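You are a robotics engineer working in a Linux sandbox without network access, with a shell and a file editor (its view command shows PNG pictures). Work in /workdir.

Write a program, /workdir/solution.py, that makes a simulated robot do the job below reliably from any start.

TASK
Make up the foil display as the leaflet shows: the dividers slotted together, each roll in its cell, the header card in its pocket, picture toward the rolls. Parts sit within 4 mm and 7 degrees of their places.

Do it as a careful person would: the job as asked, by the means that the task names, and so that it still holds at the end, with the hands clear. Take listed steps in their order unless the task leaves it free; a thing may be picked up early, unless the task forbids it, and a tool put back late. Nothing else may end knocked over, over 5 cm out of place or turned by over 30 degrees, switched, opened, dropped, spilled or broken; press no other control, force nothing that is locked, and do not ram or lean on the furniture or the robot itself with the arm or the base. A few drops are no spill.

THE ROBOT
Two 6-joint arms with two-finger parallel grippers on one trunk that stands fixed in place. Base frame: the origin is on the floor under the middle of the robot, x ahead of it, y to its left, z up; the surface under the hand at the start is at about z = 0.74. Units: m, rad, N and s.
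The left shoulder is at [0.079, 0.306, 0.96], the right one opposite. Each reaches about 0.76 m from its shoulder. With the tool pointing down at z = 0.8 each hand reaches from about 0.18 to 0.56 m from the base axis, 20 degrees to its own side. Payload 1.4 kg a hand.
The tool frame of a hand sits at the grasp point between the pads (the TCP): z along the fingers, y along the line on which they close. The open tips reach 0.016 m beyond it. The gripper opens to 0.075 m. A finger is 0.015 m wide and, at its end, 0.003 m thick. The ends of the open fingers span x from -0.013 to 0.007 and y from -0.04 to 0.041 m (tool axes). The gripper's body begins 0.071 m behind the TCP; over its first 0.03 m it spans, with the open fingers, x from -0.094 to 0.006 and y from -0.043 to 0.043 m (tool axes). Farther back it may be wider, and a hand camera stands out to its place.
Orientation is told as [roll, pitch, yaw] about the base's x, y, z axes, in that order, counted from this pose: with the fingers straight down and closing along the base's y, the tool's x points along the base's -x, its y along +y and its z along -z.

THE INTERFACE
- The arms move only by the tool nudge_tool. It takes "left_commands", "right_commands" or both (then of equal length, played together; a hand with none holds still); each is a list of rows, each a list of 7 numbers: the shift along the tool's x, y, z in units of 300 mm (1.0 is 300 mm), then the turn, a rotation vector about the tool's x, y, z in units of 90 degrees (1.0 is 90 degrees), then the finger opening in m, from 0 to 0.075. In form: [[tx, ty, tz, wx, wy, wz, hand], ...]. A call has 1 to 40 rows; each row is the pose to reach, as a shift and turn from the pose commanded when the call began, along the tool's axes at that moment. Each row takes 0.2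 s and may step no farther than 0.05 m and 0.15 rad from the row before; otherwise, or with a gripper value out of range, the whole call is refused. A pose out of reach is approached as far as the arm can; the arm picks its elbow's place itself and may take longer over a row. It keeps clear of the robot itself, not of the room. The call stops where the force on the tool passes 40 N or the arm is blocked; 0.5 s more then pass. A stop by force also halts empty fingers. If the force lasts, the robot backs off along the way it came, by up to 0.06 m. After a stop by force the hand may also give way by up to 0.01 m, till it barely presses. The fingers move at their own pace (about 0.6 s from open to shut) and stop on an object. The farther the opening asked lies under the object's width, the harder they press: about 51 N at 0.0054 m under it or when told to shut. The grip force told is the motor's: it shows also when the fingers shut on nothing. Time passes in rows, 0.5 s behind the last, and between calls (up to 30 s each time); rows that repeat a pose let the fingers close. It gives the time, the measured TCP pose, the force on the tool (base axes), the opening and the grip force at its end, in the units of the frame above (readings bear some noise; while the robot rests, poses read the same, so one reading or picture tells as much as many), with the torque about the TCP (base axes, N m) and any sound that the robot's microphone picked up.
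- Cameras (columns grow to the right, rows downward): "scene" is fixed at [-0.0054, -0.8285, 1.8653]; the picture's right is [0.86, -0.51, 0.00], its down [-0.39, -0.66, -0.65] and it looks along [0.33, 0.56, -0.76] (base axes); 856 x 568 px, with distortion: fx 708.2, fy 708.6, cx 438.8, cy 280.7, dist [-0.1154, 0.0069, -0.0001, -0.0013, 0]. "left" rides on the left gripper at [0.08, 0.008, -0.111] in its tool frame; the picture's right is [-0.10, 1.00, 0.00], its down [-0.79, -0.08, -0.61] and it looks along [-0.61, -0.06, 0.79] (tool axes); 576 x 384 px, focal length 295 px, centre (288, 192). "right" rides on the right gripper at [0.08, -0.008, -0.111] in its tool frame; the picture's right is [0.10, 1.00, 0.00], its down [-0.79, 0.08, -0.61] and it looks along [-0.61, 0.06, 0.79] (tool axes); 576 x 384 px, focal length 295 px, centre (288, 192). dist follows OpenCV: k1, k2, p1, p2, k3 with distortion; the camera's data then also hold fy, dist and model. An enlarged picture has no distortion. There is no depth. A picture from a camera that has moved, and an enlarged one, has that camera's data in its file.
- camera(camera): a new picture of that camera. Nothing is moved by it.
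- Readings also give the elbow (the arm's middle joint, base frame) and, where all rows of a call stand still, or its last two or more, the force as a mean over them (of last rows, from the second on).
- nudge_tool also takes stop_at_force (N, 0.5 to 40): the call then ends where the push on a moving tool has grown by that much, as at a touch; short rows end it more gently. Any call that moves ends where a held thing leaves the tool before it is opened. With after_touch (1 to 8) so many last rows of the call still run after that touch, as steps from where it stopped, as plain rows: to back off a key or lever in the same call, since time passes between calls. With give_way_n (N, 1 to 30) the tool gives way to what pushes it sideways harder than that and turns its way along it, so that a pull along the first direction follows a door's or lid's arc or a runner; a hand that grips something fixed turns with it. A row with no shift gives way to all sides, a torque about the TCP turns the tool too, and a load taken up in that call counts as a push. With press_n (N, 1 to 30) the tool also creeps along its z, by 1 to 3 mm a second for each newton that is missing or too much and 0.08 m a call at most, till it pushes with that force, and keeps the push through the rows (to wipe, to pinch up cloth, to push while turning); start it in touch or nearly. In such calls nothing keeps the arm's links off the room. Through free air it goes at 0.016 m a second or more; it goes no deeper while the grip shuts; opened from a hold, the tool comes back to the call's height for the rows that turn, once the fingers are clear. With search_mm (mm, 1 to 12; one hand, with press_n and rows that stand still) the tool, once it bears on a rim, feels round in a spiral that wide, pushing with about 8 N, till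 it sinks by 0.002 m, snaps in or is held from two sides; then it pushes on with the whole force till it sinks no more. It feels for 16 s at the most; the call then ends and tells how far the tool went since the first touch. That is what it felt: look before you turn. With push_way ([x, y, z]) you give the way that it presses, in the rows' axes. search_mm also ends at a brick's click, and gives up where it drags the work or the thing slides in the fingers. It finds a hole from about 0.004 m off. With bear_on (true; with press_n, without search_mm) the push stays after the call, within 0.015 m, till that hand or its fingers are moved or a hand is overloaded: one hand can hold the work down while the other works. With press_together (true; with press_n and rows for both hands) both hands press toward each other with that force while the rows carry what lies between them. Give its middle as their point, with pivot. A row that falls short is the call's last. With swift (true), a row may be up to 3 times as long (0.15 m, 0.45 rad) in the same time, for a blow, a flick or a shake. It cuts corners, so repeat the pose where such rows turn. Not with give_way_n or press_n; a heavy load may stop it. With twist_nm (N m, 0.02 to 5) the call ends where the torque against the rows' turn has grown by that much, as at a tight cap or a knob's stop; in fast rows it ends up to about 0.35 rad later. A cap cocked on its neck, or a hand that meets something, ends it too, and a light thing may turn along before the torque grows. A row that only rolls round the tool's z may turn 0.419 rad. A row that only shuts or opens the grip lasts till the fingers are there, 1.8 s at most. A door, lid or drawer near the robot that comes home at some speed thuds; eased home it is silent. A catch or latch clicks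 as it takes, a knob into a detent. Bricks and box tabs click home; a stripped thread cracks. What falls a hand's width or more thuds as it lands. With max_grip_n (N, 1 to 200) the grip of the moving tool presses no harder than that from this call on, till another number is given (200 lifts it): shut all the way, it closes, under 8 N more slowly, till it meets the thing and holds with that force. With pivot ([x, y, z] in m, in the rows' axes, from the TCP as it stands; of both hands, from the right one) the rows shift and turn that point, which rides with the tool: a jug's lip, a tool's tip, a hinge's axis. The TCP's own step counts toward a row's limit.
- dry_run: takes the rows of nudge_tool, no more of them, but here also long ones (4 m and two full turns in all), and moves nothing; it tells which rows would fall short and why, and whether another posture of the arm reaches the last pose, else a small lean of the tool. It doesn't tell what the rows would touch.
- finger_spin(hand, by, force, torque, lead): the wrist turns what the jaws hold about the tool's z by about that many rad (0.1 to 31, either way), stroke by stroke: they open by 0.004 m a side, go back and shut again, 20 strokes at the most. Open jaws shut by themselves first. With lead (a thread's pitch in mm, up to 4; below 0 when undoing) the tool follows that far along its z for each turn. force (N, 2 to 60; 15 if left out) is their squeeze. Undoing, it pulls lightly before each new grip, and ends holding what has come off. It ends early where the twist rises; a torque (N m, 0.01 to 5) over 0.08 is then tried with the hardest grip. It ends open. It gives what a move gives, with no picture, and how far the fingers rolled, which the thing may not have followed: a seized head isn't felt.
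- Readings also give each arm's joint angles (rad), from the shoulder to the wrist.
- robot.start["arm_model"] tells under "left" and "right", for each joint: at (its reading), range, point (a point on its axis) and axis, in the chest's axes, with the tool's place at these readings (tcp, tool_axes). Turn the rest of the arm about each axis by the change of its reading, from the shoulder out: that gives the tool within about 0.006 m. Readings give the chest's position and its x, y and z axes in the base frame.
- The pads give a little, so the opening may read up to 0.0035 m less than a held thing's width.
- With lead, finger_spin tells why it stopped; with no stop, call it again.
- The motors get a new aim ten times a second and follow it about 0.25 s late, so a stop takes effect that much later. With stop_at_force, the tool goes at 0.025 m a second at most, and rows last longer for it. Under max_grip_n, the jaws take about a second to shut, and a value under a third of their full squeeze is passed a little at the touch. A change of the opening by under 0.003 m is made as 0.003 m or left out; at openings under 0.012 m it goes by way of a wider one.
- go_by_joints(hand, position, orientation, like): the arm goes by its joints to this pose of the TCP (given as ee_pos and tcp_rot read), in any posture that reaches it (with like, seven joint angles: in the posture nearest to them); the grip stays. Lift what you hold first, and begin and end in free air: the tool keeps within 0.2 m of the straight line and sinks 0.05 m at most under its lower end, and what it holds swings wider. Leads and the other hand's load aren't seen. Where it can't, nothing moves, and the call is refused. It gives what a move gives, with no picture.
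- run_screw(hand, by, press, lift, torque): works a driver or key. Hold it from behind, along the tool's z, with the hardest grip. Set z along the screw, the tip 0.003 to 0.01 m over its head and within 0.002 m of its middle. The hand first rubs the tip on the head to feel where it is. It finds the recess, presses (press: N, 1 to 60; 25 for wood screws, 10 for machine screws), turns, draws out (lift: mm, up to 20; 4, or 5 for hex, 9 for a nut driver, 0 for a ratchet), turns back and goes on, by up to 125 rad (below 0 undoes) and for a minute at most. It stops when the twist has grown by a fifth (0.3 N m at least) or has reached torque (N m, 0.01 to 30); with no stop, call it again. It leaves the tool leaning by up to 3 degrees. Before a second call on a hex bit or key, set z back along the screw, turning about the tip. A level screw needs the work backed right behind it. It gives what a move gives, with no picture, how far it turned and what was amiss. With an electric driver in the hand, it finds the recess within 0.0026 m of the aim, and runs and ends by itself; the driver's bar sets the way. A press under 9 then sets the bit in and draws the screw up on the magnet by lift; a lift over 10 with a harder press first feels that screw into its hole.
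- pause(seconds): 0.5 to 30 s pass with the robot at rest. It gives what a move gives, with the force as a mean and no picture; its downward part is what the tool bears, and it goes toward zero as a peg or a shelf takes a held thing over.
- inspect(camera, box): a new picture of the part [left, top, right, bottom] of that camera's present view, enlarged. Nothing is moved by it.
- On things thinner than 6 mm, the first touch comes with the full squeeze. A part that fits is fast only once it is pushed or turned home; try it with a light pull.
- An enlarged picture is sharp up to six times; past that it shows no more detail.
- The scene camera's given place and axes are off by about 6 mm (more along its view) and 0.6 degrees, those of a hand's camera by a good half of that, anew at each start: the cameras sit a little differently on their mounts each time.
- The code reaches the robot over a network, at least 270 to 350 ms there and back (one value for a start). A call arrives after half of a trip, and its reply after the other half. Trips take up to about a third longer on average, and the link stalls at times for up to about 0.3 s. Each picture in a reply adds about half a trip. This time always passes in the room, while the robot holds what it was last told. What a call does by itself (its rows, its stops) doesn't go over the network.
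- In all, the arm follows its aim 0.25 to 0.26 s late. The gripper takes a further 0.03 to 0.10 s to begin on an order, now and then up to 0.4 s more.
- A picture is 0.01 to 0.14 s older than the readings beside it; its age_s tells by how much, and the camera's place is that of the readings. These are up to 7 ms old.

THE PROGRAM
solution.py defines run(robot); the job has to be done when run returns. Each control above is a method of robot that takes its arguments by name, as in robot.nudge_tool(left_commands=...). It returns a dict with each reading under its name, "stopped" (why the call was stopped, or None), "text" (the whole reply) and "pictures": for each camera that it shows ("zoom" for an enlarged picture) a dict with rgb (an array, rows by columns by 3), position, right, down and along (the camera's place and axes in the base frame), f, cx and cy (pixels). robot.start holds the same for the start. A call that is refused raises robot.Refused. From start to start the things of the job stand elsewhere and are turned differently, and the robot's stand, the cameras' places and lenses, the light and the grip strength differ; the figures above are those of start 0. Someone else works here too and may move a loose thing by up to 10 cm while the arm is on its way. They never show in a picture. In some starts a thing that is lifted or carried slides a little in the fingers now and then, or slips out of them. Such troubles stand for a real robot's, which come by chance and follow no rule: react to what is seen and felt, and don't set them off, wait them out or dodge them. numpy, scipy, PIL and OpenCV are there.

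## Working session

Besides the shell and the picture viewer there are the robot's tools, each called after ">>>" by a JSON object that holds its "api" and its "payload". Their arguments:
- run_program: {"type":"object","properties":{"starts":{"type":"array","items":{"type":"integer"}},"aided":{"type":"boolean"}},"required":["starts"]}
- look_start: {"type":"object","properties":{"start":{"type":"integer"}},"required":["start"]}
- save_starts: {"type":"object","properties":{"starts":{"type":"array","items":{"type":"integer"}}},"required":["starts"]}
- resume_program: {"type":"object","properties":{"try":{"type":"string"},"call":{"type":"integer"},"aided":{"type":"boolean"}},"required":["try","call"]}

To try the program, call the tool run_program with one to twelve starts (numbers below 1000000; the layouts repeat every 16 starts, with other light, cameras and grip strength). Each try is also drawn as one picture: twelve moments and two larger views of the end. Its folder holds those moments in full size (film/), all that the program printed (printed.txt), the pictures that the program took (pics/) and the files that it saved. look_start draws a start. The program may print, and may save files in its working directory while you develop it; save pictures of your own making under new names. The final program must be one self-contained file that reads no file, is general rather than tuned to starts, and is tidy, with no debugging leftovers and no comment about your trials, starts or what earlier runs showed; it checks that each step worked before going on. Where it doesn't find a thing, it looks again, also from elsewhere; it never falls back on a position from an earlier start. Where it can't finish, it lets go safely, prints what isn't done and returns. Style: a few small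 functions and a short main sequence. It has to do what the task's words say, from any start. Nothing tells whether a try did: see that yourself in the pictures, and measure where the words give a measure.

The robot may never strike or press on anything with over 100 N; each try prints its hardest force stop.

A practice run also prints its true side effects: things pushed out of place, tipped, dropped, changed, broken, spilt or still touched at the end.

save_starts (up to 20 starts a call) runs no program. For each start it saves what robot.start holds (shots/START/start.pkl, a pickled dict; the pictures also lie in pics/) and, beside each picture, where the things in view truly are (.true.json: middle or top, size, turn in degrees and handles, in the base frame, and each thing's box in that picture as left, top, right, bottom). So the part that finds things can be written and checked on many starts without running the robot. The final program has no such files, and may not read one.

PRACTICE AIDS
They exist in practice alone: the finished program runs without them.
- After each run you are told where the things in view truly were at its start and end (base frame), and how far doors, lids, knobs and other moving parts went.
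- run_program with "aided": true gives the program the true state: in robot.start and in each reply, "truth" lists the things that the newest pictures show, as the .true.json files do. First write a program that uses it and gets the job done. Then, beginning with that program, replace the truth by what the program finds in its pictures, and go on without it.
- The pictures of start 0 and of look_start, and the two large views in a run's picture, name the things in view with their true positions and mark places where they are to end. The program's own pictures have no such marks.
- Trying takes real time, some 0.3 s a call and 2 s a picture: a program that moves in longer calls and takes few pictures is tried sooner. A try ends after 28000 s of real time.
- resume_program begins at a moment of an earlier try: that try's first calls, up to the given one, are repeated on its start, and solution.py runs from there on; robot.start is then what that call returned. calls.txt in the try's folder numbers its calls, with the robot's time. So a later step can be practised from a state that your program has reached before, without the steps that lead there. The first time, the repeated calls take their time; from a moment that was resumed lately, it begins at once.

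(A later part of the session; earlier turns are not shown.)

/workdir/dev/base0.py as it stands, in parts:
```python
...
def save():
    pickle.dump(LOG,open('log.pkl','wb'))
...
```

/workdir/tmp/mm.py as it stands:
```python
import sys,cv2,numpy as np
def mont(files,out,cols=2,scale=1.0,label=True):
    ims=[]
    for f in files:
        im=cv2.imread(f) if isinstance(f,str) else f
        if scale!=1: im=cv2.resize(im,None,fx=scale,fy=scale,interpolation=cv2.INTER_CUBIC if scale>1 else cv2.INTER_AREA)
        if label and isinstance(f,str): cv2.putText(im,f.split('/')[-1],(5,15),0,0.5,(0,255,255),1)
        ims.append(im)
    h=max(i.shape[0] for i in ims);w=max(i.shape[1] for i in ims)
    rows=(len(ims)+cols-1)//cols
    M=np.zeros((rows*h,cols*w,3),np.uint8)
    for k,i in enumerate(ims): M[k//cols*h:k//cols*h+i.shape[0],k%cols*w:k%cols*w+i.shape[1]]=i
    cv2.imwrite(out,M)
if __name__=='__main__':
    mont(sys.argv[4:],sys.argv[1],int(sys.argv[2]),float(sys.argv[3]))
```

View /workdir/runs/056_start106/film.png

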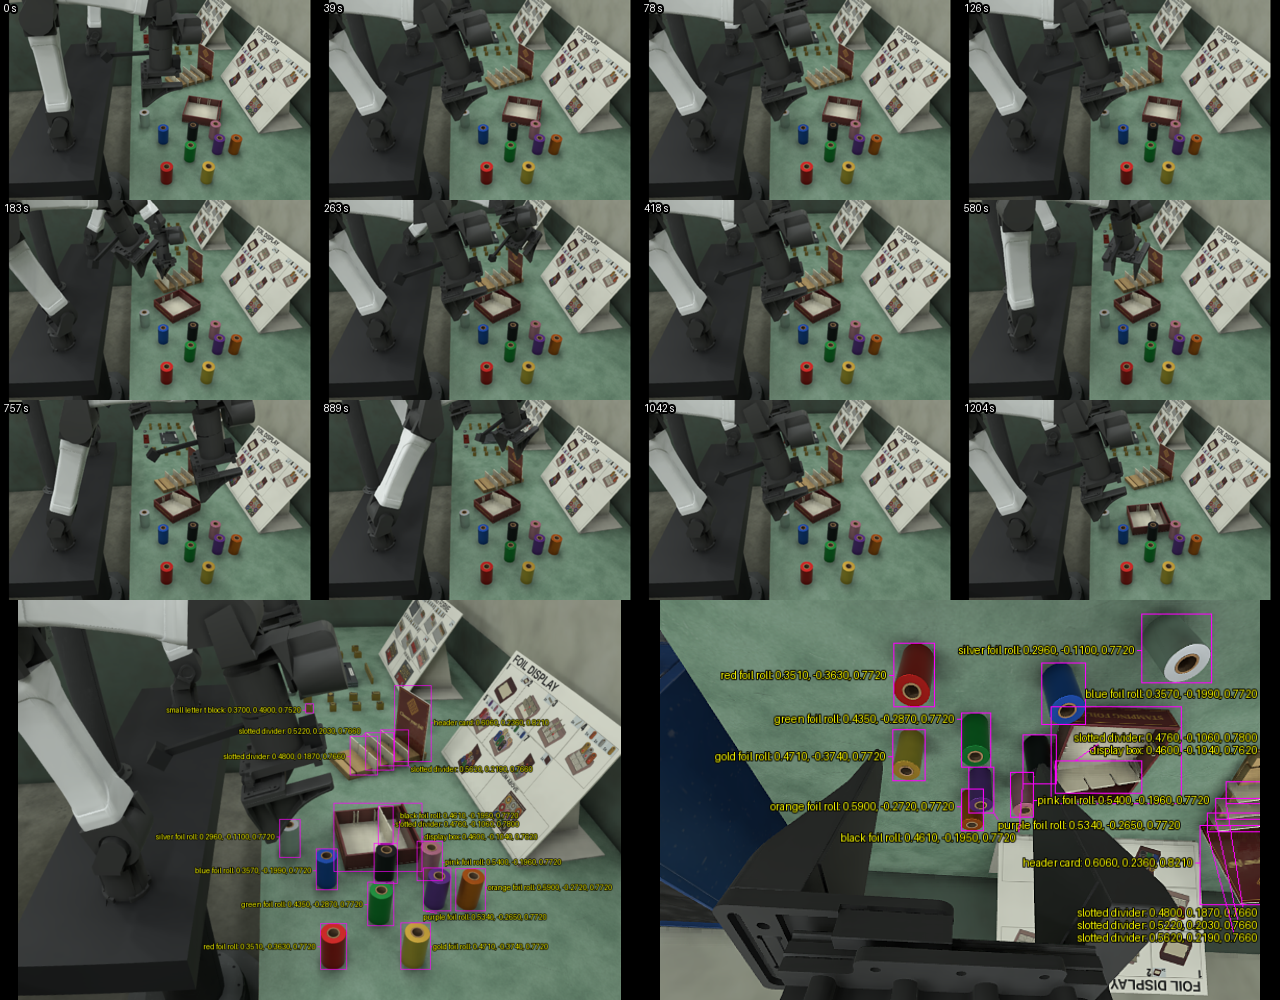

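```bash
cd /workdir && ls runs/056_start106/pics | head -90 | tr '\n' ' '; cat dev/hook.py; cat dev/x24.py; ls dev tmp
```

```text
000_left.json 000_left.png 000_right.json 000_right.png 000_scene.json 000_scene.png 006_right.json 006_right.png 009_zoom.json 009_zoom.png 013_zoom.json 013_zoom.png 016_zoom.json 016_zoom.png 020_zoom.json 020_zoom.png 023_zoom.json 023_zoom.png 027_zoom.json 027_zoom.png 031_zoom.json 031_zoom.png 037_left.json 037_left.png 041_zoom.json 041_zoom.png 045_zoom.json 045_zoom.png 048_zoom.json 048_zoom.png 052_zoom.json 052_zoom.png 055_zoom.json 055_zoom.png 059_zoom.json 059_zoom.png 063_zoom.json 063_zoom.png 067_left.json 067_left.png 073_right.json 073_right.png 076_right.json 076_right.png 080_right.json 080_right.png 087_left.json 087_left.png 101_zoom.json 101_zoom.png 106_left.json 106_left.png 120_zoom.json 120_zoom.png 124_left.json 124_left.png 149_right.json 149_right.png 152_zoom.json 152_zoom.png 155_zoom.json 155_zoom.png 161_left.json 161_left.png 167_right.json 167_right.png 170_right.json 170_right.png 174_right.json 174_right.png 179_left.json 179_left.png 183_left.json 183_left.png 188_right.json 188_right.png 192_right.json 192_right.png 195_right.json 195_right.png 201_left.json 201_left.png 204_left.json 204_left.png 207_left.json 207_left.png 213_right.json 213_right.png 216_right.json 216_right.png 
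# ---- development hooks
import pickle, time, traceback
np.set_printoptions(precision=1,suppress=True,linewidth=200)
_LOG=[];_TXT=open('log.txt','w');_STATE={'call':0,'truth':{}}
def say(*a):
    print('[%d]'%_STATE['call'],*a,file=_TXT,flush=True)
class _Robot:
    def __init__(s,r): s.r=r;s.start=r.start;s.Refused=r.Refused
    def __getattr__(s,n):
        f=getattr(s.r,n)
        def g(**k):
            _snap();o=f(**k);_STATE['call']+=1
            if o.get('truth'): _STATE['truth']=o['truth']
            if n in('camera','inspect') and 'arms' in _STATE:
                p=list(o['pictures'].values())[0];a=_STATE['arms'][k['camera']]
                d=step_between(a.reading@a._m0,camera_pose(p))
                if norm(d)>2.5: say('  drift',d)
            if 'clock' in o: _STATE['reply']=o
            odd=[l for l in o['text'].split('\n') if n=='nudge_tool' and not l.startswith(('clock','left_','right_','chest','left joints','right joints','stops so far'))]
            if odd or o.get('stopped'): say('TEXT',o.get('stopped'),odd)
            return o
        return g
_View_init=View.__init__
def _vi(s,picture,camera,hulls):
    _View_init(s,picture,camera,hulls);s.id=len(_LOG)
    _LOG.append(dict(rgb=cv2.imencode('.jpg',picture['rgb'],[cv2.IMWRITE_JPEG_QUALITY,97,cv2.IMWRITE_JPEG_SAMPLING_FACTOR,cv2.IMWRITE_JPEG_SAMPLING_FACTOR_444])[1],f=picture['f'],cx=picture['cx'],cy=picture['cy'],camera=camera,hulls=hulls,truth=_STATE['truth'],call=_STATE['call'],fits=[]))
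View.__init__=_vi
_fit=fit
def fit(views,group,guess,doubt,others=(),**k):
    t=time.time();w,q=_fit(views,group,guess,doubt,others,**k)
    say('fit',group[0][0].name,[v.id for v in views],'q %.2f'%q,'moved',step_between(guess,w),'%.1fs'%(time.time()-t))
    _LOG[views[0].id]['fits'].append(dict(views=[(v.id,v.camera) for v in views],group=[(b.name,p) for b,p in group],guess=guess,doubt=doubt,others=[(b.name,p) for b,p in others],where=w,q=q))
    return w,q
_search=search
def search(*a):
    w,s=_search(*a);say('search',a[1][0][0].name,a[0].id,'%.2f'%s,w[:2,3],'%.0f'%bearing(w[:,0]));return w,s
_solve=solve_offsets
def solve_offsets(bench,sightings,mounts,tips):
    t=time.time();m=_solve(bench,sightings,mounts,tips)
    if len(tips)==2:
        say('calib miss %.1f n %d %.1fs'%(m,len(sightings),time.time()-t),'box',bench.box.pose[:2,3],'%.1f'%bearing(bench.box.pose[:,0]))
        for a in mounts: say('   ',a.name,a.offsets,'mount',(a.mount-mounts[a])[:3,3],step_between(mounts[a],a.mount)[3:])
        pickle.dump(([(a.name,q,s) for a,q,s in sightings],{a.name:m for a,m in mounts.items()},{a.name:t for a,t in tips.items()}),open('calib.pkl','wb'))
    return m
_run=run
def run(robot):
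    try: _run(_Robot(robot))
    except Exception: say(traceback.format_exc());print(traceback.format_exc()[-700:])
    finally: _snap();pickle.dump(_SNAPS,open('states.pkl','wb'));pickle.dump(_LOG,open('views.pkl','wb'));_TXT.close()
_follow=Arm.follow
def _fo(s,goals,**k):
    j0=s.joints.copy();o=_follow(s,goals,**k);m=step_between(goals[-1],s.pose)
    if norm(m[:3])>12 or norm(m[3:])>3.5 or _STATE.get('verbose'):
        j,sp=s.angles_for(goals[-1])
        say('  mv',s.name[0],len(goals),'to',goals[-1][:3,3],'miss',s.pose[:3,3]-goals[-1][:3,3],'dj',s.joints-j,'span %.0f'%sp,'F',np.array(_STATE['reply'][s.name+'_ft_force']),'w %.1f'%s.width,*(['j',j] if norm(m[:3])>8 else []))
    return o
Arm.follow=_fo
_Arm_init=Arm.__init__
def _ai(s,robot,name):
    _Arm_init(s,robot,name);s._m0=s.mount.copy();_STATE.setdefault('arms',{})[name]=s
Arm.__init__=_ai
# state snapshots for resuming
_SNAPS={}
def _snap():
    b=_STATE.get('bench');J=_STATE.get('jobs')
    if b is None or J is None: return
    T=[b.box,b.rest,b.card]+b.dividers+b.rolls
    _SNAPS[_STATE['call']]=dict(arms={a.name:(a.offsets.copy(),a.mount.copy(),a.slack,a.opening,a.command) for a in(b.left,b.right)},
        things={t.name:(t.holder and t.holder.name,t.place) for t in T},jobs=[(j.grip,j.is_done) for j in J],homes={k.name:v for k,v in b.homes.items()})
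def restore(robot,run,call):
    st=dict(robot.start);st['pictures']={n:robot.r.camera(camera=n)['pictures'][n] for n in('left','right')};robot.start=st
    b=Bench(robot);J=list_jobs(b);s=pickle.load(open(f'/workdir/runs/{run}/states.pkl','rb'))[call];_STATE['call']=call+2
    T={t.name:t for t in [b.box,b.rest,b.card,b.left,b.right]+b.dividers+b.rolls}
    for a in(b.left,b.right): o,a.mount,a.slack,a.opening,a.command=s['arms'][a.name];a.set_offsets(o)
    for n,(h,p) in s['things'].items(): T[n].holder,T[n].place=T.get(h),p
    for j,(g,d) in zip(J,s['jobs']): j.grip,j.is_done=g,d
    b.homes={T[k]:v for k,v in s.get('homes',{}).items()}
    return b,J
_list_jobs=list_jobs
def list_jobs(b):
    _STATE['bench']=b;_STATE['jobs']=_list_jobs(b);return _STATE['jobs']
def truth(*names):
    return [(t['name'][:9],np.round(np.array(t['centre'])*1e3),t['yaw'],t['tilt']) for t in _STATE['truth'] if any(n in t['name'] for n in names)]
def restore_old(robot,run,done):
    st=dict(robot.start);st['pictures']={n:robot.r.camera(camera=n)['pictures'][n] for n in('left','right')};robot.start=st
    b=Bench(robot);J=list_jobs(b);S,M,F=pickle.load(open(f'/workdir/runs/{run}/calib.pkl','rb'));A={'left':b.left,'right':b.right}
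    S=[(A[n],q,s) for n,q,s in S];b.box.put(levelled(tool_at(S[0][0].side,S[0][1])@M[S[0][0].name]@S[0][2]))
    solve_offsets(b,S,{A[n]:m for n,m in M.items()},{A[n]:m for n,m in F.items()})
    for j in J[:done]: j.is_done=True;j.part.holder,j.part.place=b.box,j.seat
    return b,J
_hind=Arm.hindrance
def _hi(s,stops):
    r=_hind(s,stops)
    if r: say('HIND',s.name,len(stops),s.aim[:3,3],stops[-1][:3,3],r[:150])
    return r
Arm.hindrance=_hi
_post=Watcher.plan_post;_room=Watcher.room_at
def _ra(s,post,work):
    r=_room(s,post,work);_STATE.setdefault('rooms',[]).append(int(r));return r
Watcher.room_at=_ra
def _pp(s,box,target,yaw):
    _STATE['rooms']=[];p=_post(s,box,target,yaw);j=s.job
    say('post',j.part.name[:9],p[:3,3],'dist %.0f turn %.0f'%(norm((p@s.arm.mount)[:3,3]-target),bearing(p[:,2])-yaw),_STATE['rooms']);return p
Watcher.plan_post=_pp

def run(robot):
    run,call=open('/workdir/tmp/resume.txt').read().split()
    b,J=restore(robot,run,int(call));job=J[-1];arm=job.arm
    pick_up(b,job);w=Watcher(b,job)
    arm.travel(b.box.pose@job.seat@pose(z=15)@job.entry@job.grip,carrying_height(job.part))
    for k in range(4):
        say('ROUND',k)
        try: insert(b,job,w)
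        except Trouble as t: say('TROUBLE',t);break
        arm.shift(pose(z=45)@arm.pose,pace=3)
        arm.move(b.box.pose@job.seat@pose(z=15)@job.entry@inv(job.part.place),pace=6)
dev:
base0.py
e1.py
e2.py
e3.py
e4.py
e5.py
e6.py
e7.py
e8.py
hook.py
vis0.py
x1.py
x10.py
x2.py
x20.py
x21.py
x22.py
x23.py
x24.py
x3.py
x4.py
x5.py
x5a.py
x6.py
x6a.py
x7.py
x8.py
x9.py

tmp:
a.png
b.png
b1.py
b2.py
b3.py
b4.py
boxes.pkl
boxfit.pkl
c1.py
c10.py
c11.py
c12.py
c13.py
c2.py
c2a.out
c3.py
c4.py
c4a.out
c4a.pkl
c4b.pkl
c5.py
c9.py
calibs.pkl
e0.txt
e1.txt
e2.txt
e3fit.pkl
e3fit2.pkl
ev.sh
f1.py
f2.py
feas.py
final_v1.py
homes.pkl
hunt.pkl
kin.py
kin0.py
lay.py
lay2.py
lg.sh
lib.py
m0.png
m1.png
m2.png
m3.png
mm.py
mont.py
p1.py
p10.py
p11.py
p2.py
p5.py
p6.py
p7.out
p7.py
p8.py
p9.py
p9a.out
pl.py
r1.py
r2.py
r3.py
r4.py
r5.py
r6.py
r7.py
r8.py
resume.txt
s1.py
s2.py
s3.py
s4.py
s5.py
sh.py
src_v1
src_v2
src_v3
src_v4
src_v5
src_v6
src_v7
src_v8
src_v9
t.py
t1.py
t10.py
t11.py
t2.py
t3.py
t4.py
t5.py
t6.py
t7.py
t8.py
t9.py
tb.py
v1.py
v2.py
v3.py
v4.py
w1.py
w2.py
w3.py
w4.py
w5.py
w6.py
w7.py
z.py
```

```bash
cd /workdir && python3 -c "
from PIL import Image
fs=['124_left','149_right','152_zoom','155_zoom']
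W=Image.new('RGB',(1728,1152))
for i,f in enumerate(fs):
    im=Image.open(f'runs/056_start106/pics/{f}.png').convert('RGB');s=min(864/im.width,576/im.height);W.paste(im.resize((int(im.width*s),int(im.height*s)),Image.LANCZOS),(i%2*864,i//2*576))
W.save('tmp/a.png')"
```

```text
(no output)
```

View /workdir/tmp/a.png

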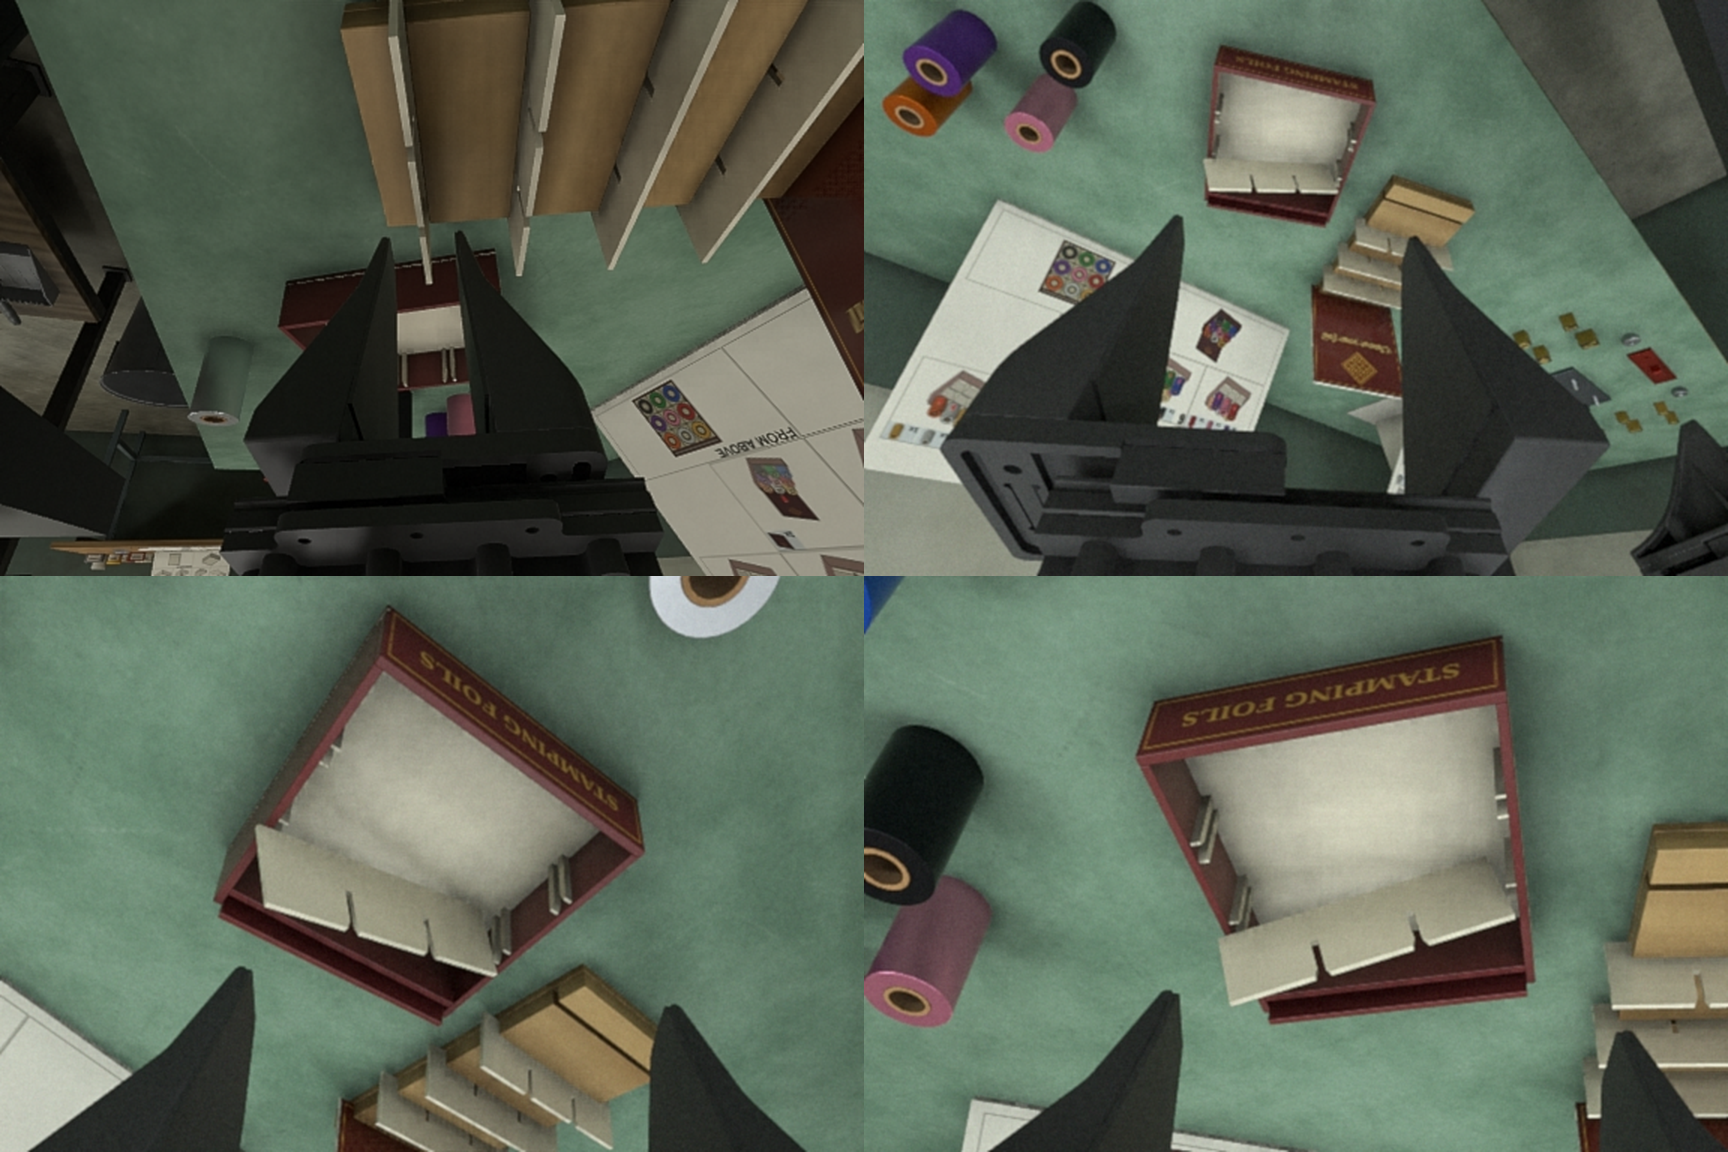

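```bash
cd /workdir && ls runs | wc -l; for r in runs/*; do if [ -f $r/log.txt ]; then awk -v r=$(basename $r) '/JOB/{job=$3" "$4} /left the tool|is not in the hand/{ if ($0 ~ /TEXT/ || $0 ~ /TROUBLE/) print r, job, substr($0,1,90)}' $r/log.txt; fi; done | cut -c1-150; grep -c -E "slipped|not in the hand" runs/056*/printed.txt
```

```text
142
018_start8 red roll [245] TEXT stopped in row 8 (right hand): the held thing left the tool; the commanded pose
021_start8  [7] TEXT stopped in row 9 (right hand): the held thing left the tool; the commanded pose i
023_start8  [6] TEXT stopped in row 6 (right hand): the held thing left the tool; the commanded pose i
024_start8 blue roll [413] TEXT stopped in row 8 (right hand): the held thing left the tool; the commanded pose
025_start8  [6] TEXT stopped in row 8 (right hand): the held thing left the tool; the commanded pose i
027_start8  [15] TEXT stopped in row 5 (right hand): the held thing left the tool; the commanded pose 
028_start8  [10] TEXT stopped in row 17 (right hand): the held thing left the tool; the commanded pose
030_start8 black roll [140] TROUBLE the black roll is not in the hand
037_start21 blue roll [474] TEXT stopped in row 9 (right hand): the held thing left the tool; the commanded pose
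037_start24 black roll [440] TEXT stopped in row 6 (right hand): the held thing left the tool; the commanded pose
037_start25 purple roll [410] TEXT stopped in row 4 (right hand): the held thing left the tool; the commanded pose
038_start21 blue roll [472] TEXT stopped in row 6 (right hand): the held thing left the tool; the commanded pose
038_start21 green roll [556] TEXT stopped in row 9 (right hand): the held thing left the tool; the commanded pose
038_start28 pink roll [539] TEXT stopped in row 14 (right hand): the held thing left the tool; the commanded pos
039_start32 orange roll [371] TEXT stopped in row 6 (right hand): the held thing left the tool; the commanded pose
040_start33 orange roll [306] TEXT stopped in row 5 (right hand): the held thing left the tool; the commanded pose
040_start33 red roll [409] TEXT stopped in row 4 (right hand): the held thing left the tool; the commanded pose
040_start33 red roll [463] TEXT stopped in row 7 (right hand): the held thing left the tool; the commanded pose
043_start33 purple roll [407] TEXT stopped in row 14 (right hand): the held thing left the tool; the commanded pos
044_start30 purple roll [417] TEXT stopped in row 5 (right hand): the held thing left the tool; the commanded pose
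044_start39 black roll [507] TEXT stopped in row 5 (right hand): the held thing left the tool; the commanded pose
045_start49 blue roll [461] TEXT stopped in row 6 (right hand): the held thing left the tool; the commanded pose
045_start50 green roll [427] TEXT stopped in row 4 (right hand): the held thing left the tool; the commanded pose
045_start56 green roll [465] TEXT stopped in row 7 (right hand): the held thing left the tool; the commanded pose
045_start56 green roll [505] TEXT stopped in row 8 (right hand): the held thing left the tool; the commanded pose
045_start59 blue roll [459] TEXT stopped in row 9 (right hand): the held thing left the tool; the commanded pose
047_start59 red roll [379] TEXT stopped in row 6 (right hand): the held thing left the tool; the commanded pose
051_start73 orange roll [382] TEXT stopped in row 7 (right hand): the held thing left the tool; the commanded pose
runs/056_start100/printed.txt:0
runs/056_start101/printed.txt:0
runs/056_start102/printed.txt:0
runs/056_start103/printed.txt:2
runs/056_start104/printed.txt:0
runs/056_start105/printed.txt:0
runs/056_start106/printed.txt:1
runs/056_start107/printed.txt:0
runs/056_start108/printed.txt:0
runs/056_start109/printed.txt:0
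runs/056_start110/printed.txt:3
runs/056_start111/printed.txt:0
```

```bash
cd /workdir && for s in 103 110; do cat runs/056_start$s/printed.txt; echo; done; grep -n go_by_joints runs/056_start110/calls.txt; for r in runs/0[45]*; do echo -n "$(basename $r):$(tail -1 $r/printed.txt | cut -c1-14) "; done; echo; cat tmp/lib.py | head -40; cat tmp/z.py
```

```text
Trying again: something slipped from the right hand.
Trying again: the pink roll is not where it was.
Trying again: the pink roll is not where it was.
Trying again: something slipped from the right hand.
Trying again: the black roll is not where it was.
The display is made up.

Trying again: the box is not where it was.
Trying again: something slipped from the right hand.
Trying again: something slipped from the left hand.
Trying again: the pink roll is not in the hand.
Trying again: the blue roll does not go in.
The display is made up.

438:438 839.2 s go_by_joints
593:593 1120.8 s go_by_joints
040_start30:Not put in: di 040_start31:Not put in: di 040_start33:The display is 040_start34:The display is 040_start36:Not put in: re 040_start38:Not put in: di 040_start41:The display is 040_start43:The display is 041_start0:every row is i 042_start30:Not put in: di 042_start31:Not put in: di 042_start33:Not put in: di 042_start36:The display is 042_start38:Not put in: di 042_start42:Not put in: di 043_start30:Not put in: bl 043_start31:The display is 043_start33:The display is 043_start38:The display is 043_start42:The display is 044_start30:The display is 044_start35:The display is 044_start37:The display is 044_start39:The display is 044_start42:The display is 044_start57:The display is 045_start48:The display is 045_start49:The display is 045_start50:Not put in: he 045_start52:The display is 045_start54:Not put in: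 he 045_start55:The display is 045_start56:The display is 045_start59:Not put in: bl 045_start60:The display is 045_start61:The display is 045_start62:Not put in: gr 045_start63:The display is 046_start62:after body, co 047_start48:The display is 047_start54:Not put in: he 047_start59:The display is 047_start62:Not put in: he 047_start66:The display is 047_start70:Not put in: he 047_start73:The display is 047_start78:Not put in: di 048_start0: 049_start0: 050_start0: 051_start54:The display is 051_start57:The display is 051_start62:The display is 051_start70:The display is 051_start73:The display is 051_start78:Not put in: he 052_start78: 053_start78: 054_start62: 055_start54: 056_start100:The display is 056_start101:The display is 056_start102:The display is 056_start103:The display is 056_start104:The display is 056_start105:The display is 056_start106:Not put in: di 056_start107:The display is 056_start108:The display is 056_start109:The display is 056_start110:The display is 056_start111:The display is 
import sys,glob,pickle,time
sys.path[:0]=['/workdir/tmp']
for f in sorted(glob.glob('/workdir/src/[a-y]_*.py')): exec(compile(open(f).read(),f,'exec'))
from mm import mont
np.set_printoptions(precision=2,suppress=True,linewidth=170)
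def draw(view,group,where,others=(),scale=1.5,im=None):
    if im is None:
        im=cv2.resize(np.uint8(255*(view.rgb[:,:,::-1]/255*(.6+.4*view.free[...,None]))**.8),None,fx=scale,fy=scale,interpolation=cv2.INTER_CUBIC)
    P,uv,n,dc,sure=visible_edges(view,group,where,list(others))
    if len(P):
        off,ok=match_edges(view,uv,n,dc,3)
        for p,o,k,u in zip(uv,off,ok,sure):
            cv2.circle(im,tuple(np.int32(((p+.5)*scale-.5)*16)),16,(0,255,0) if k and abs(o)<1.2 else (255,0,255) if u else (255,150,0),-1,cv2.LINE_AA,4)
    return im
def true_pose(t): return pose(t['centre'][0]*1e3,t['centre'][1]*1e3,TABLE,t['yaw']+90)
def load(run):
    L=pickle.load(open(f'/workdir/runs/{run}/views.pkl','rb'))
    class V:
        log=L
        def __getitem__(s,i):
            l=L[i];v=View(dict(rgb=cv2.imdecode(l['rgb'],1),f=l['f'],cx=l['cx'],cy=l['cy']),l['camera'],l['hulls']);v.log=l;return v
    return V()
BODY={b.name:b for b in [make_box(),make_rest(),make_card()]+[make_divider(f'divider {i+1}',i<2) for i in range(4)]+[make_roll(c) for c in COLOURS]}
def fitargs(V,i,k=-1):
    f=V.log[i]['fits'][k];vs=[]
    for j,c in f['views']:
        v=V[j];v.camera=c;vs.append(v)
    return vs,[(BODY[n],p) for n,p in f['group']],f['guess'],f['doubt'],[(BODY[n],p) for n,p in f['others']],f['where'],f['q']
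def show(V,i,k=-1,scale=1.3):
    vs,g,guess,doubt,o,w,q=fitargs(V,i,k);ims=[]
    for v in vs:
        im=draw(v,g,w,o,scale);cv2.putText(im,'%d %s %.2f'%(i,g[0][0].name,q),(4,16),0,.55,(0,255,255),1);ims.append(im)
    return ims
# z.py RUN cols size view[:fit] ... : crops round the fitted body, with (o) or without overlay
from lib import *
V=load(sys.argv[1]);ims=[];S=int(sys.argv[3])
for a in sys.argv[4:]:
    raw=a.endswith('r');i,k=(a.rstrip('r').split(':')+['-1'])[:2]
    vs,g,guess,doubt,o,w,q=fitargs(V,int(i),int(k))
    for v in vs:
        px=v.pixels(apply(inv(v.camera)@w@g[0][1],g[0][0].corners));c=px.mean(0);h=max(np.ptp(px,axis=0).max()*.62,40);s=S/2/h
        im=draw(v,g,w,o,s) if not raw else cv2.resize(np.uint8(255*(v.rgb[:,:,::-1]/255)**.8),None,fx=s,fy=s,interpolation=cv2.INTER_CUBIC)
        im=cv2.getRectSubPix(im,(S,S),tuple(map(float,c*s)));cv2.putText(im,'%s %.2f'%(a,q),(4,16),0,.55,(0,255,255),1);ims.append(im)
mont(ims,'a.png',int(sys.argv[2]))
```

View /workdir/runs/056_start110/film.png

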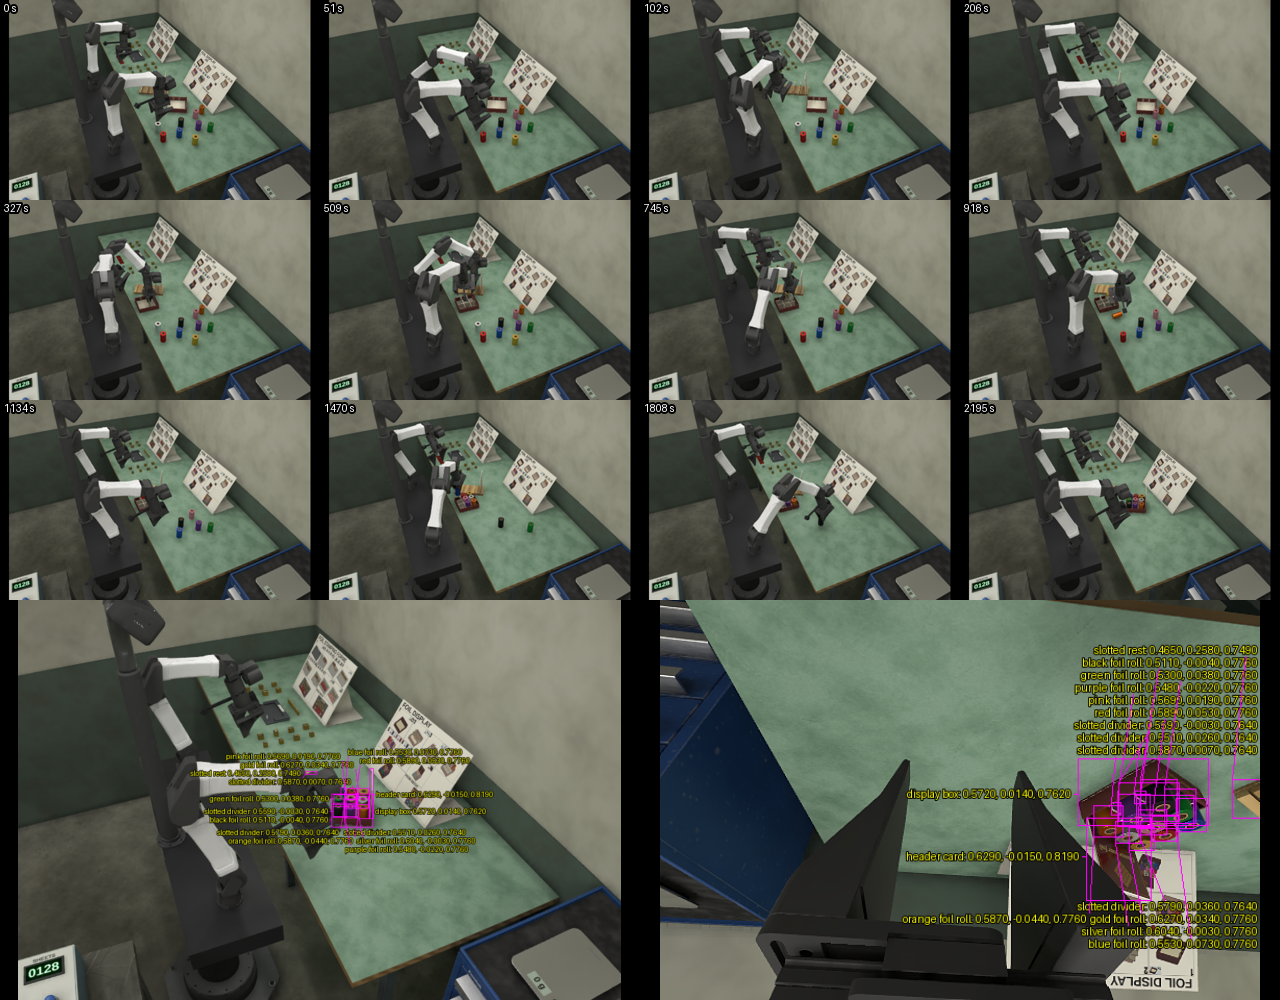

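```bash
cd /workdir && cat > solution.py <<'EOF'
import numpy as np
def run(robot):
    s=robot.start
    print(s['text'][:1500])
    for n in ('left','right'):
        r=robot.camera(camera=n)
    r=robot.pause(seconds=0.5)
    print(r['text'][:1200])
    r=robot.camera(camera='scene')
    for t in r.get('truth',[]):
        if 'divider' in t['name'] or 'box' in t['name'] or 'rest' in t['name']: print(t)
EOF
```

```text
(no output)
```

>>> {"api": "resume_program", "payload": {"try": "056_start106", "call": 109, "aided": true}}

```text
start 106: the program ran to its end; ended at 186 s after 4 calls; force stops 0; side effects: display strip is still touched; picture: runs/057_start106/film.png
truly, at the start (base frame, m): display box middle [0.528, -0.066, 0.762], turned -111.0 degrees; slotted divider middle [0.44, 0.171, 0.766], turned -68.0 degrees; slotted divider middle [0.482, 0.188, 0.766], turned -68.0 degrees; slotted divider middle [0.523, 0.205, 0.766], turned -68.0 degrees; slotted divider middle [0.565, 0.222, 0.766], turned -68.0 degrees; header card middle [0.604, 0.238, 0.821], turned -68.0 degrees; gold foil roll middle [0.471, -0.374, 0.772], turned -63.0 degrees; silver foil roll middle [0.296, -0.11, 0.772], turned -81.0 degrees; orange foil roll middle [0.59, -0.272, 0.772], turned -84.0 degrees; red foil roll middle [0.351, -0.363, 0.772], turned -92.0 degrees; pink foil roll middle [0.54, -0.196, 0.772], turned -93.0 degrees; purple foil roll middle [0.534, -0.265, 0.772], turned -97.0 degrees; blue foil roll middle [0.357, -0.199, 0.772], turned -98.0 degrees; green foil roll middle [0.435, -0.287, 0.772], turned -74.0 degrees; black foil roll middle [0.461, -0.195, 0.772], turned -98.0 degrees; small letter t block middle [0.37,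 0.49, 0.752], turned -98.0 degrees
truly, at the end (base frame, m): display box middle [0.43, -0.019, 0.762], turned -60.0 degrees; slotted divider middle [0.387, 0.147, 0.788], turned -68.0 degrees; slotted divider middle [0.428, 0.166, 0.766], turned -68.0 degrees; slotted divider middle [0.469, 0.183, 0.766], turned -68.0 degrees; slotted divider middle [0.511, 0.2, 0.766], turned -68.0 degrees; header card middle [0.548, 0.215, 0.821], turned -68.0 degrees; gold foil roll middle [0.471, -0.374, 0.772], turned -63.0 degrees; silver foil roll middle [0.296, -0.11, 0.772], turned -81.0 degrees; orange foil roll middle [0.59, -0.272, 0.772], turned -84.0 degrees; red foil roll middle [0.351, -0.363, 0.772], turned -92.0 degrees; pink foil roll middle [0.54, -0.196, 0.772], turned -93.0 degrees; purple foil roll middle [0.534, -0.265, 0.772], turned -97.0 degrees; blue foil roll middle [0.357, -0.199, 0.772], turned -98.0 degrees; green foil roll middle [0.435, -0.287, 0.772], turned -74.0 degrees; black foil roll middle [0.461, -0.195, 0.772], turned -98.0 degrees; slotted rest middle [0.469, 0.183, 0.749], turned -68.0 degrees
ock: 182.9
left_ee_pos: [0.3866, 0.1426, 0.8041]
left_tcp_rot: [0.031, -0.393, -1.269]
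left_ft_force: [-0.1, -0.1, -0.6]
left_mean force: [0.34, -0.13, -1.73]
left_ft_torque: [0.03, -0.03, 0.0]
left_opening: 0.002
left_grasp_force: 28.8
left_joint angles: [0.41, 0.408, 0.0, 2.073, 0.372, 1.297, -0.813]
left_elbow: [0.1751, 0.2501, 1.202]
right_ee_pos: [0.2686, -0.1289, 0.9971]
right_tcp_rot: [-0.009, -0.494, 0.666]
right_ft_force: [-1.4, -1.7, -0.9]
right_mean force: [-1.07, -0.64, -0.94]
right_ft_torque: [-0.02, 0.02, 0.01]
right_opening: 0.075
right_grasp_force: 0.2
right_joint angles: [0.698, -0.295, 0.0, 2.039, 0.904, 1.595, 0.028]
right_elbow: [0.0161, -0.337, 1.213]
right joints allow a turn about the tool's z of: [2.094, -2.269]
chest position: [-0.0001, -0.0, 0.96]
chest axes: [[1.0, 0.0, 0.0], [0.0, 1.0, 0.0], [0.0, 0.0, 1.0]]
clock: 185.3
left_ee_pos: [0.3867, 0.1425, 0.8044]
left_tcp_rot: [0.031, -0.394, -1.27]
left_ft_force: [0.3, -1.2, -1.5]
left_mean force: [0.38, -0.21, -1.77]
left_ft_torque: [-0.05, -0.01, 0.06]
left_opening: 0.002
left_grasp_force: 28.6
left_joint angles: [0.41, 0.408, 0.0, 2.072, 0.374, 1.297, -0.813]
left_elbow: [0.1741, 0.25, 1.2019]
right_ee_pos: [0.2687, -0.1288, 0.9973]
right_tcp_rot: [-0.009, -0.494, 0.666]
right_ft_force: [-0.3, -1.0, -1.7]
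right_mean force: [-0.88, -0.57, -0.64]
right_ft_torque: [-0.01, 0.03, 0.03]
right_opening: 0.075
right_grasp_force: 0.0
right_joint angles: [0.698, -0.295, 0.0, 2.039, 0.904, 1.595, 0.028]
right_elbow: [0.0161, -0.337, 1.213]
chest position: [-0.0001, -0.0, 0.96]
chest axes: [[1.0, 0.0, 0.0], [0.0, 1.0, 0.0], [0.0, 0.0, 1.0]]
{'name': 'display box', 'centre': [0.43, -0.019, 0.762], 'size': [0.133, 0.142, 0.044], 'yaw': -60.0, 'tilt': 0, 'foot_top_z': [0.74, 0.784]}
{'name': 'slotted divider', 'centre': [0.386, 0.147, 0.788], 'size': [0.124, 0.003, 0.04], 'yaw': -68.0, 'tilt': 0, 'foot_top_z': [0.768, 0.808]}
{'name': 'slotted divider', 'centre': [0.428, 0.166, 0.766], 'size': [0.124, 0.003, 0.04], 'yaw': -68.0, 'tilt': 0, 'foot_top_z': [0.746, 0.786]}
{'name': 'slotted divider', 'centre': [0.469, 0.183, 0.766], 'size': [0.124, 0.003, 0.04], 'yaw': -68.0, 'tilt': 180, 'foot_top_z': [0.746, 0.786]}
{'name': 'slotted divider', 'centre': [0.511, 0.2, 0.766], 'size': [0.124, 0.003, 0.04], 'yaw': -68.0, 'tilt': 180, 'foot_top_z': [0.746, 0.786]}
{'name': 'slotted rest', 'centre': [0.469, 0.183, 0.749], 'size': [0.1, 0.22, 0.018], 'yaw': -68.0, 'tilt': 0, 'foot_top_z': [0.74, 0.758]}
```

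```bash
cd /workdir && cp solution.py dev/probe.py && cp tmp/final_v1.py solution.py && ls runs/057_start106/pics
```

```text
135_left.json
135_left.png
136_right.json
136_right.png
138_scene.json
138_scene.png
```

```bash
cd /workdir && cp dev/probe.py solution.py
```

```text
(no output)
```

>>> {"api": "resume_program", "payload": {"try": "056_start106", "call": 111, "aided": true}}

```text
start 106: the program ran to its end; ended at 191 s after 4 calls; force stops 0; side effects: display strip is still touched; picture: runs/058_start106/film.png
truly, at the start (base frame, m): display box middle [0.528, -0.066, 0.762], turned -111.0 degrees; slotted divider middle [0.44, 0.171, 0.766], turned -68.0 degrees; slotted divider middle [0.482, 0.188, 0.766], turned -68.0 degrees; slotted divider middle [0.523, 0.205, 0.766], turned -68.0 degrees; slotted divider middle [0.565, 0.222, 0.766], turned -68.0 degrees; header card middle [0.604, 0.238, 0.821], turned -68.0 degrees; gold foil roll middle [0.471, -0.374, 0.772], turned -63.0 degrees; silver foil roll middle [0.296, -0.11, 0.772], turned -81.0 degrees; orange foil roll middle [0.59, -0.272, 0.772], turned -84.0 degrees; red foil roll middle [0.351, -0.363, 0.772], turned -92.0 degrees; pink foil roll middle [0.54, -0.196, 0.772], turned -93.0 degrees; purple foil roll middle [0.534, -0.265, 0.772], turned -97.0 degrees; blue foil roll middle [0.357, -0.199, 0.772], turned -98.0 degrees; green foil roll middle [0.435, -0.287, 0.772], turned -74.0 degrees; black foil roll middle [0.461, -0.195, 0.772], turned -98.0 degrees; small letter t block middle [0.37, 0.49, 0.752], turned -98.0 degrees
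truly, at the end (base frame, m): display box middle [0.43, -0.019, 0.762], turned -60.0 degrees; slotted divider middle [0.445, -0.011, 0.834], turned -61.0 degrees; slotted divider middle [0.428, 0.166, 0.766], turned -68.0 degrees; slotted divider middle [0.469, 0.183, 0.766], turned -68.0 degrees; slotted divider middle [0.511, 0.2, 0.766], turned -68.0 degrees; header card middle [0.548, 0.215, 0.821], turned -68.0 degrees; gold foil roll middle [0.471, -0.374, 0.772], turned -63.0 degrees; silver foil roll middle [0.296, -0.11, 0.772], turned -81.0 degrees; orange foil roll middle [0.59, -0.272, 0.772], turned -84.0 degrees; red foil roll middle [0.351, -0.363, 0.772], turned -92.0 degrees; pink foil roll middle [0.54, -0.196, 0.772], turned -93.0 degrees; purple foil roll middle [0.534, -0.265, 0.772], turned -97.0 degrees; blue foil roll middle [0.357, -0.199, 0.772], turned -98.0 degrees; green foil roll middle [0.435, -0.287, 0.772], turned -74.0 degrees; black foil roll middle [0.461, -0.195, 0.772], turned -98.0 degrees; slotted rest middle [0.469, 0.183, 0.749], turned -68.0 degrees
clock: 187.9
left_ee_pos: [0.4422, -0.0157, 0.8525]
left_tcp_rot: [0.014, -0.471, -1.133]
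left_ft_force: [-0.3, 0.2, 1.9]
left_mean force: [-0.01, 0.22, 0.6]
left_ft_torque: [0.05, 0.02, -0.05]
left_opening: 0.002
left_grasp_force: 28.8
left_joint angles: [0.661, 0.702, 0.0, 1.407, 0.602, 1.377, -0.424]
left_elbow: [0.2101, 0.1831, 1.162]
right_ee_pos: [0.2689, -0.1287, 0.9974]
right_tcp_rot: [-0.011, -0.496, 0.666]
right_ft_force: [-1.1, -1.5, -0.4]
right_mean force: [-0.74, -0.53, -0.42]
right_ft_torque: [-0.02, 0.02, 0.0]
right_opening: 0.075
right_grasp_force: 0.2
right_joint angles: [0.698, -0.295, 0.0, 2.037, 0.904, 1.595, 0.028]
right_elbow: [0.0161, -0.336, 1.213]
left joints allow a turn about the tool's z of: [1.571, -2.443]
chest position: [-0.0001, -0.0, 0.96]
chest axes: [[1.0, 0.0, 0.0], [0.0, 1.0, 0.0], [0.0, 0.0, 1.0]]
clock: 190.3
left_ee_pos: [0.442, -0.0156, 0.8522]
left_tcp_rot: [0.014, -0.47, -1.133]
left_ft_force: [-0.1, -0.8, 0.8]
left_mean force: [-0.02, 0.22, 0.59]
left_ft_torque: [-0.03, 0.04, 0.01]
left_opening: 0.002
left_grasp_force: 28.6
left_joint angles: [0.661, 0.702, 0.0, 1.408, 0.602, 1.377, -0.424]
left_elbow: [0.2101, 0.1831, 1.162]
right_ee_pos: [0.269, -0.1286, 0.9975]
right_tcp_rot: [-0.011, -0.496, 0.666]
right_ft_force: [-0.2, -0.7, -0.9]
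right_mean force: [-0.46, -0.61, -0.73]
right_ft_torque: [-0.01, 0.05, 0.03]
right_opening: 0.075
right_grasp_force: 0.0
right_joint angles: [0.698, -0.295, 0.0, 2.037, 0.904, 1.595, 0.028]
right_elbow: [0.0161, -0.336, 1.213]
chest position: [-0.0001, -0.0, 0.96]
chest axes: [[1.0, 0.0, 0.0], [0.0, 1.0, 0.0], [0.0, 0.0, 1.0]]
{'name': 'display box', 'centre': [0.43, -0.019, 0.762], 'size': [0.133, 0.142, 0.044], 'yaw': -60.0, 'tilt': 0, 'foot_top_z': [0.74, 0.784]}
{'name': 'slotted divider', 'centre': [0.445, -0.011, 0.834], 'size': [0.124, 0.003, 0.04], 'yaw': -61.0, 'tilt': 4, 'foot_top_z': [0.809, 0.858]}
{'name': 'slotted divider', 'centre': [0.428, 0.166, 0.766], 'size': [0.124, 0.003, 0.04], 'yaw': -68.0, 'tilt': 0, 'foot_top_z': [0.746, 0.786]}
{'name': 'slotted divider', 'centre': [0.469, 0.183, 0.766], 'size': [0.124, 0.003, 0.04], 'yaw': -68.0, 'tilt': 180, 'foot_top_z': [0.746, 0.786]}
{'name': 'slotted divider', 'centre': [0.511, 0.2, 0.766], 'size': [0.124, 0.003, 0.04], 'yaw': -68.0, 'tilt': 180, 'foot_top_z': [0.746, 0.786]}
{'name': 'slotted rest', 'centre': [0.469, 0.183, 0.749], 'size': [0.1, 0.22, 0.018], 'yaw': -68.0, 'tilt': 0, 'foot_top_z': [0.74, 0.758]}
```

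```bash
cd /workdir && cp tmp/final_v1.py solution.py && cat runs/058_start106/printed.txt | head -8 | cut -c1-400
```

```text
clock: 187.9
left_ee_pos: [0.4422, -0.0157, 0.8525]
left_tcp_rot: [0.014, -0.471, -1.133]
left_ft_force: [-0.3, 0.2, 1.9]
left_mean force: [-0.01, 0.22, 0.6]
left_ft_torque: [0.05, 0.02, -0.05]
left_opening: 0.002
left_grasp_force: 28.8
```

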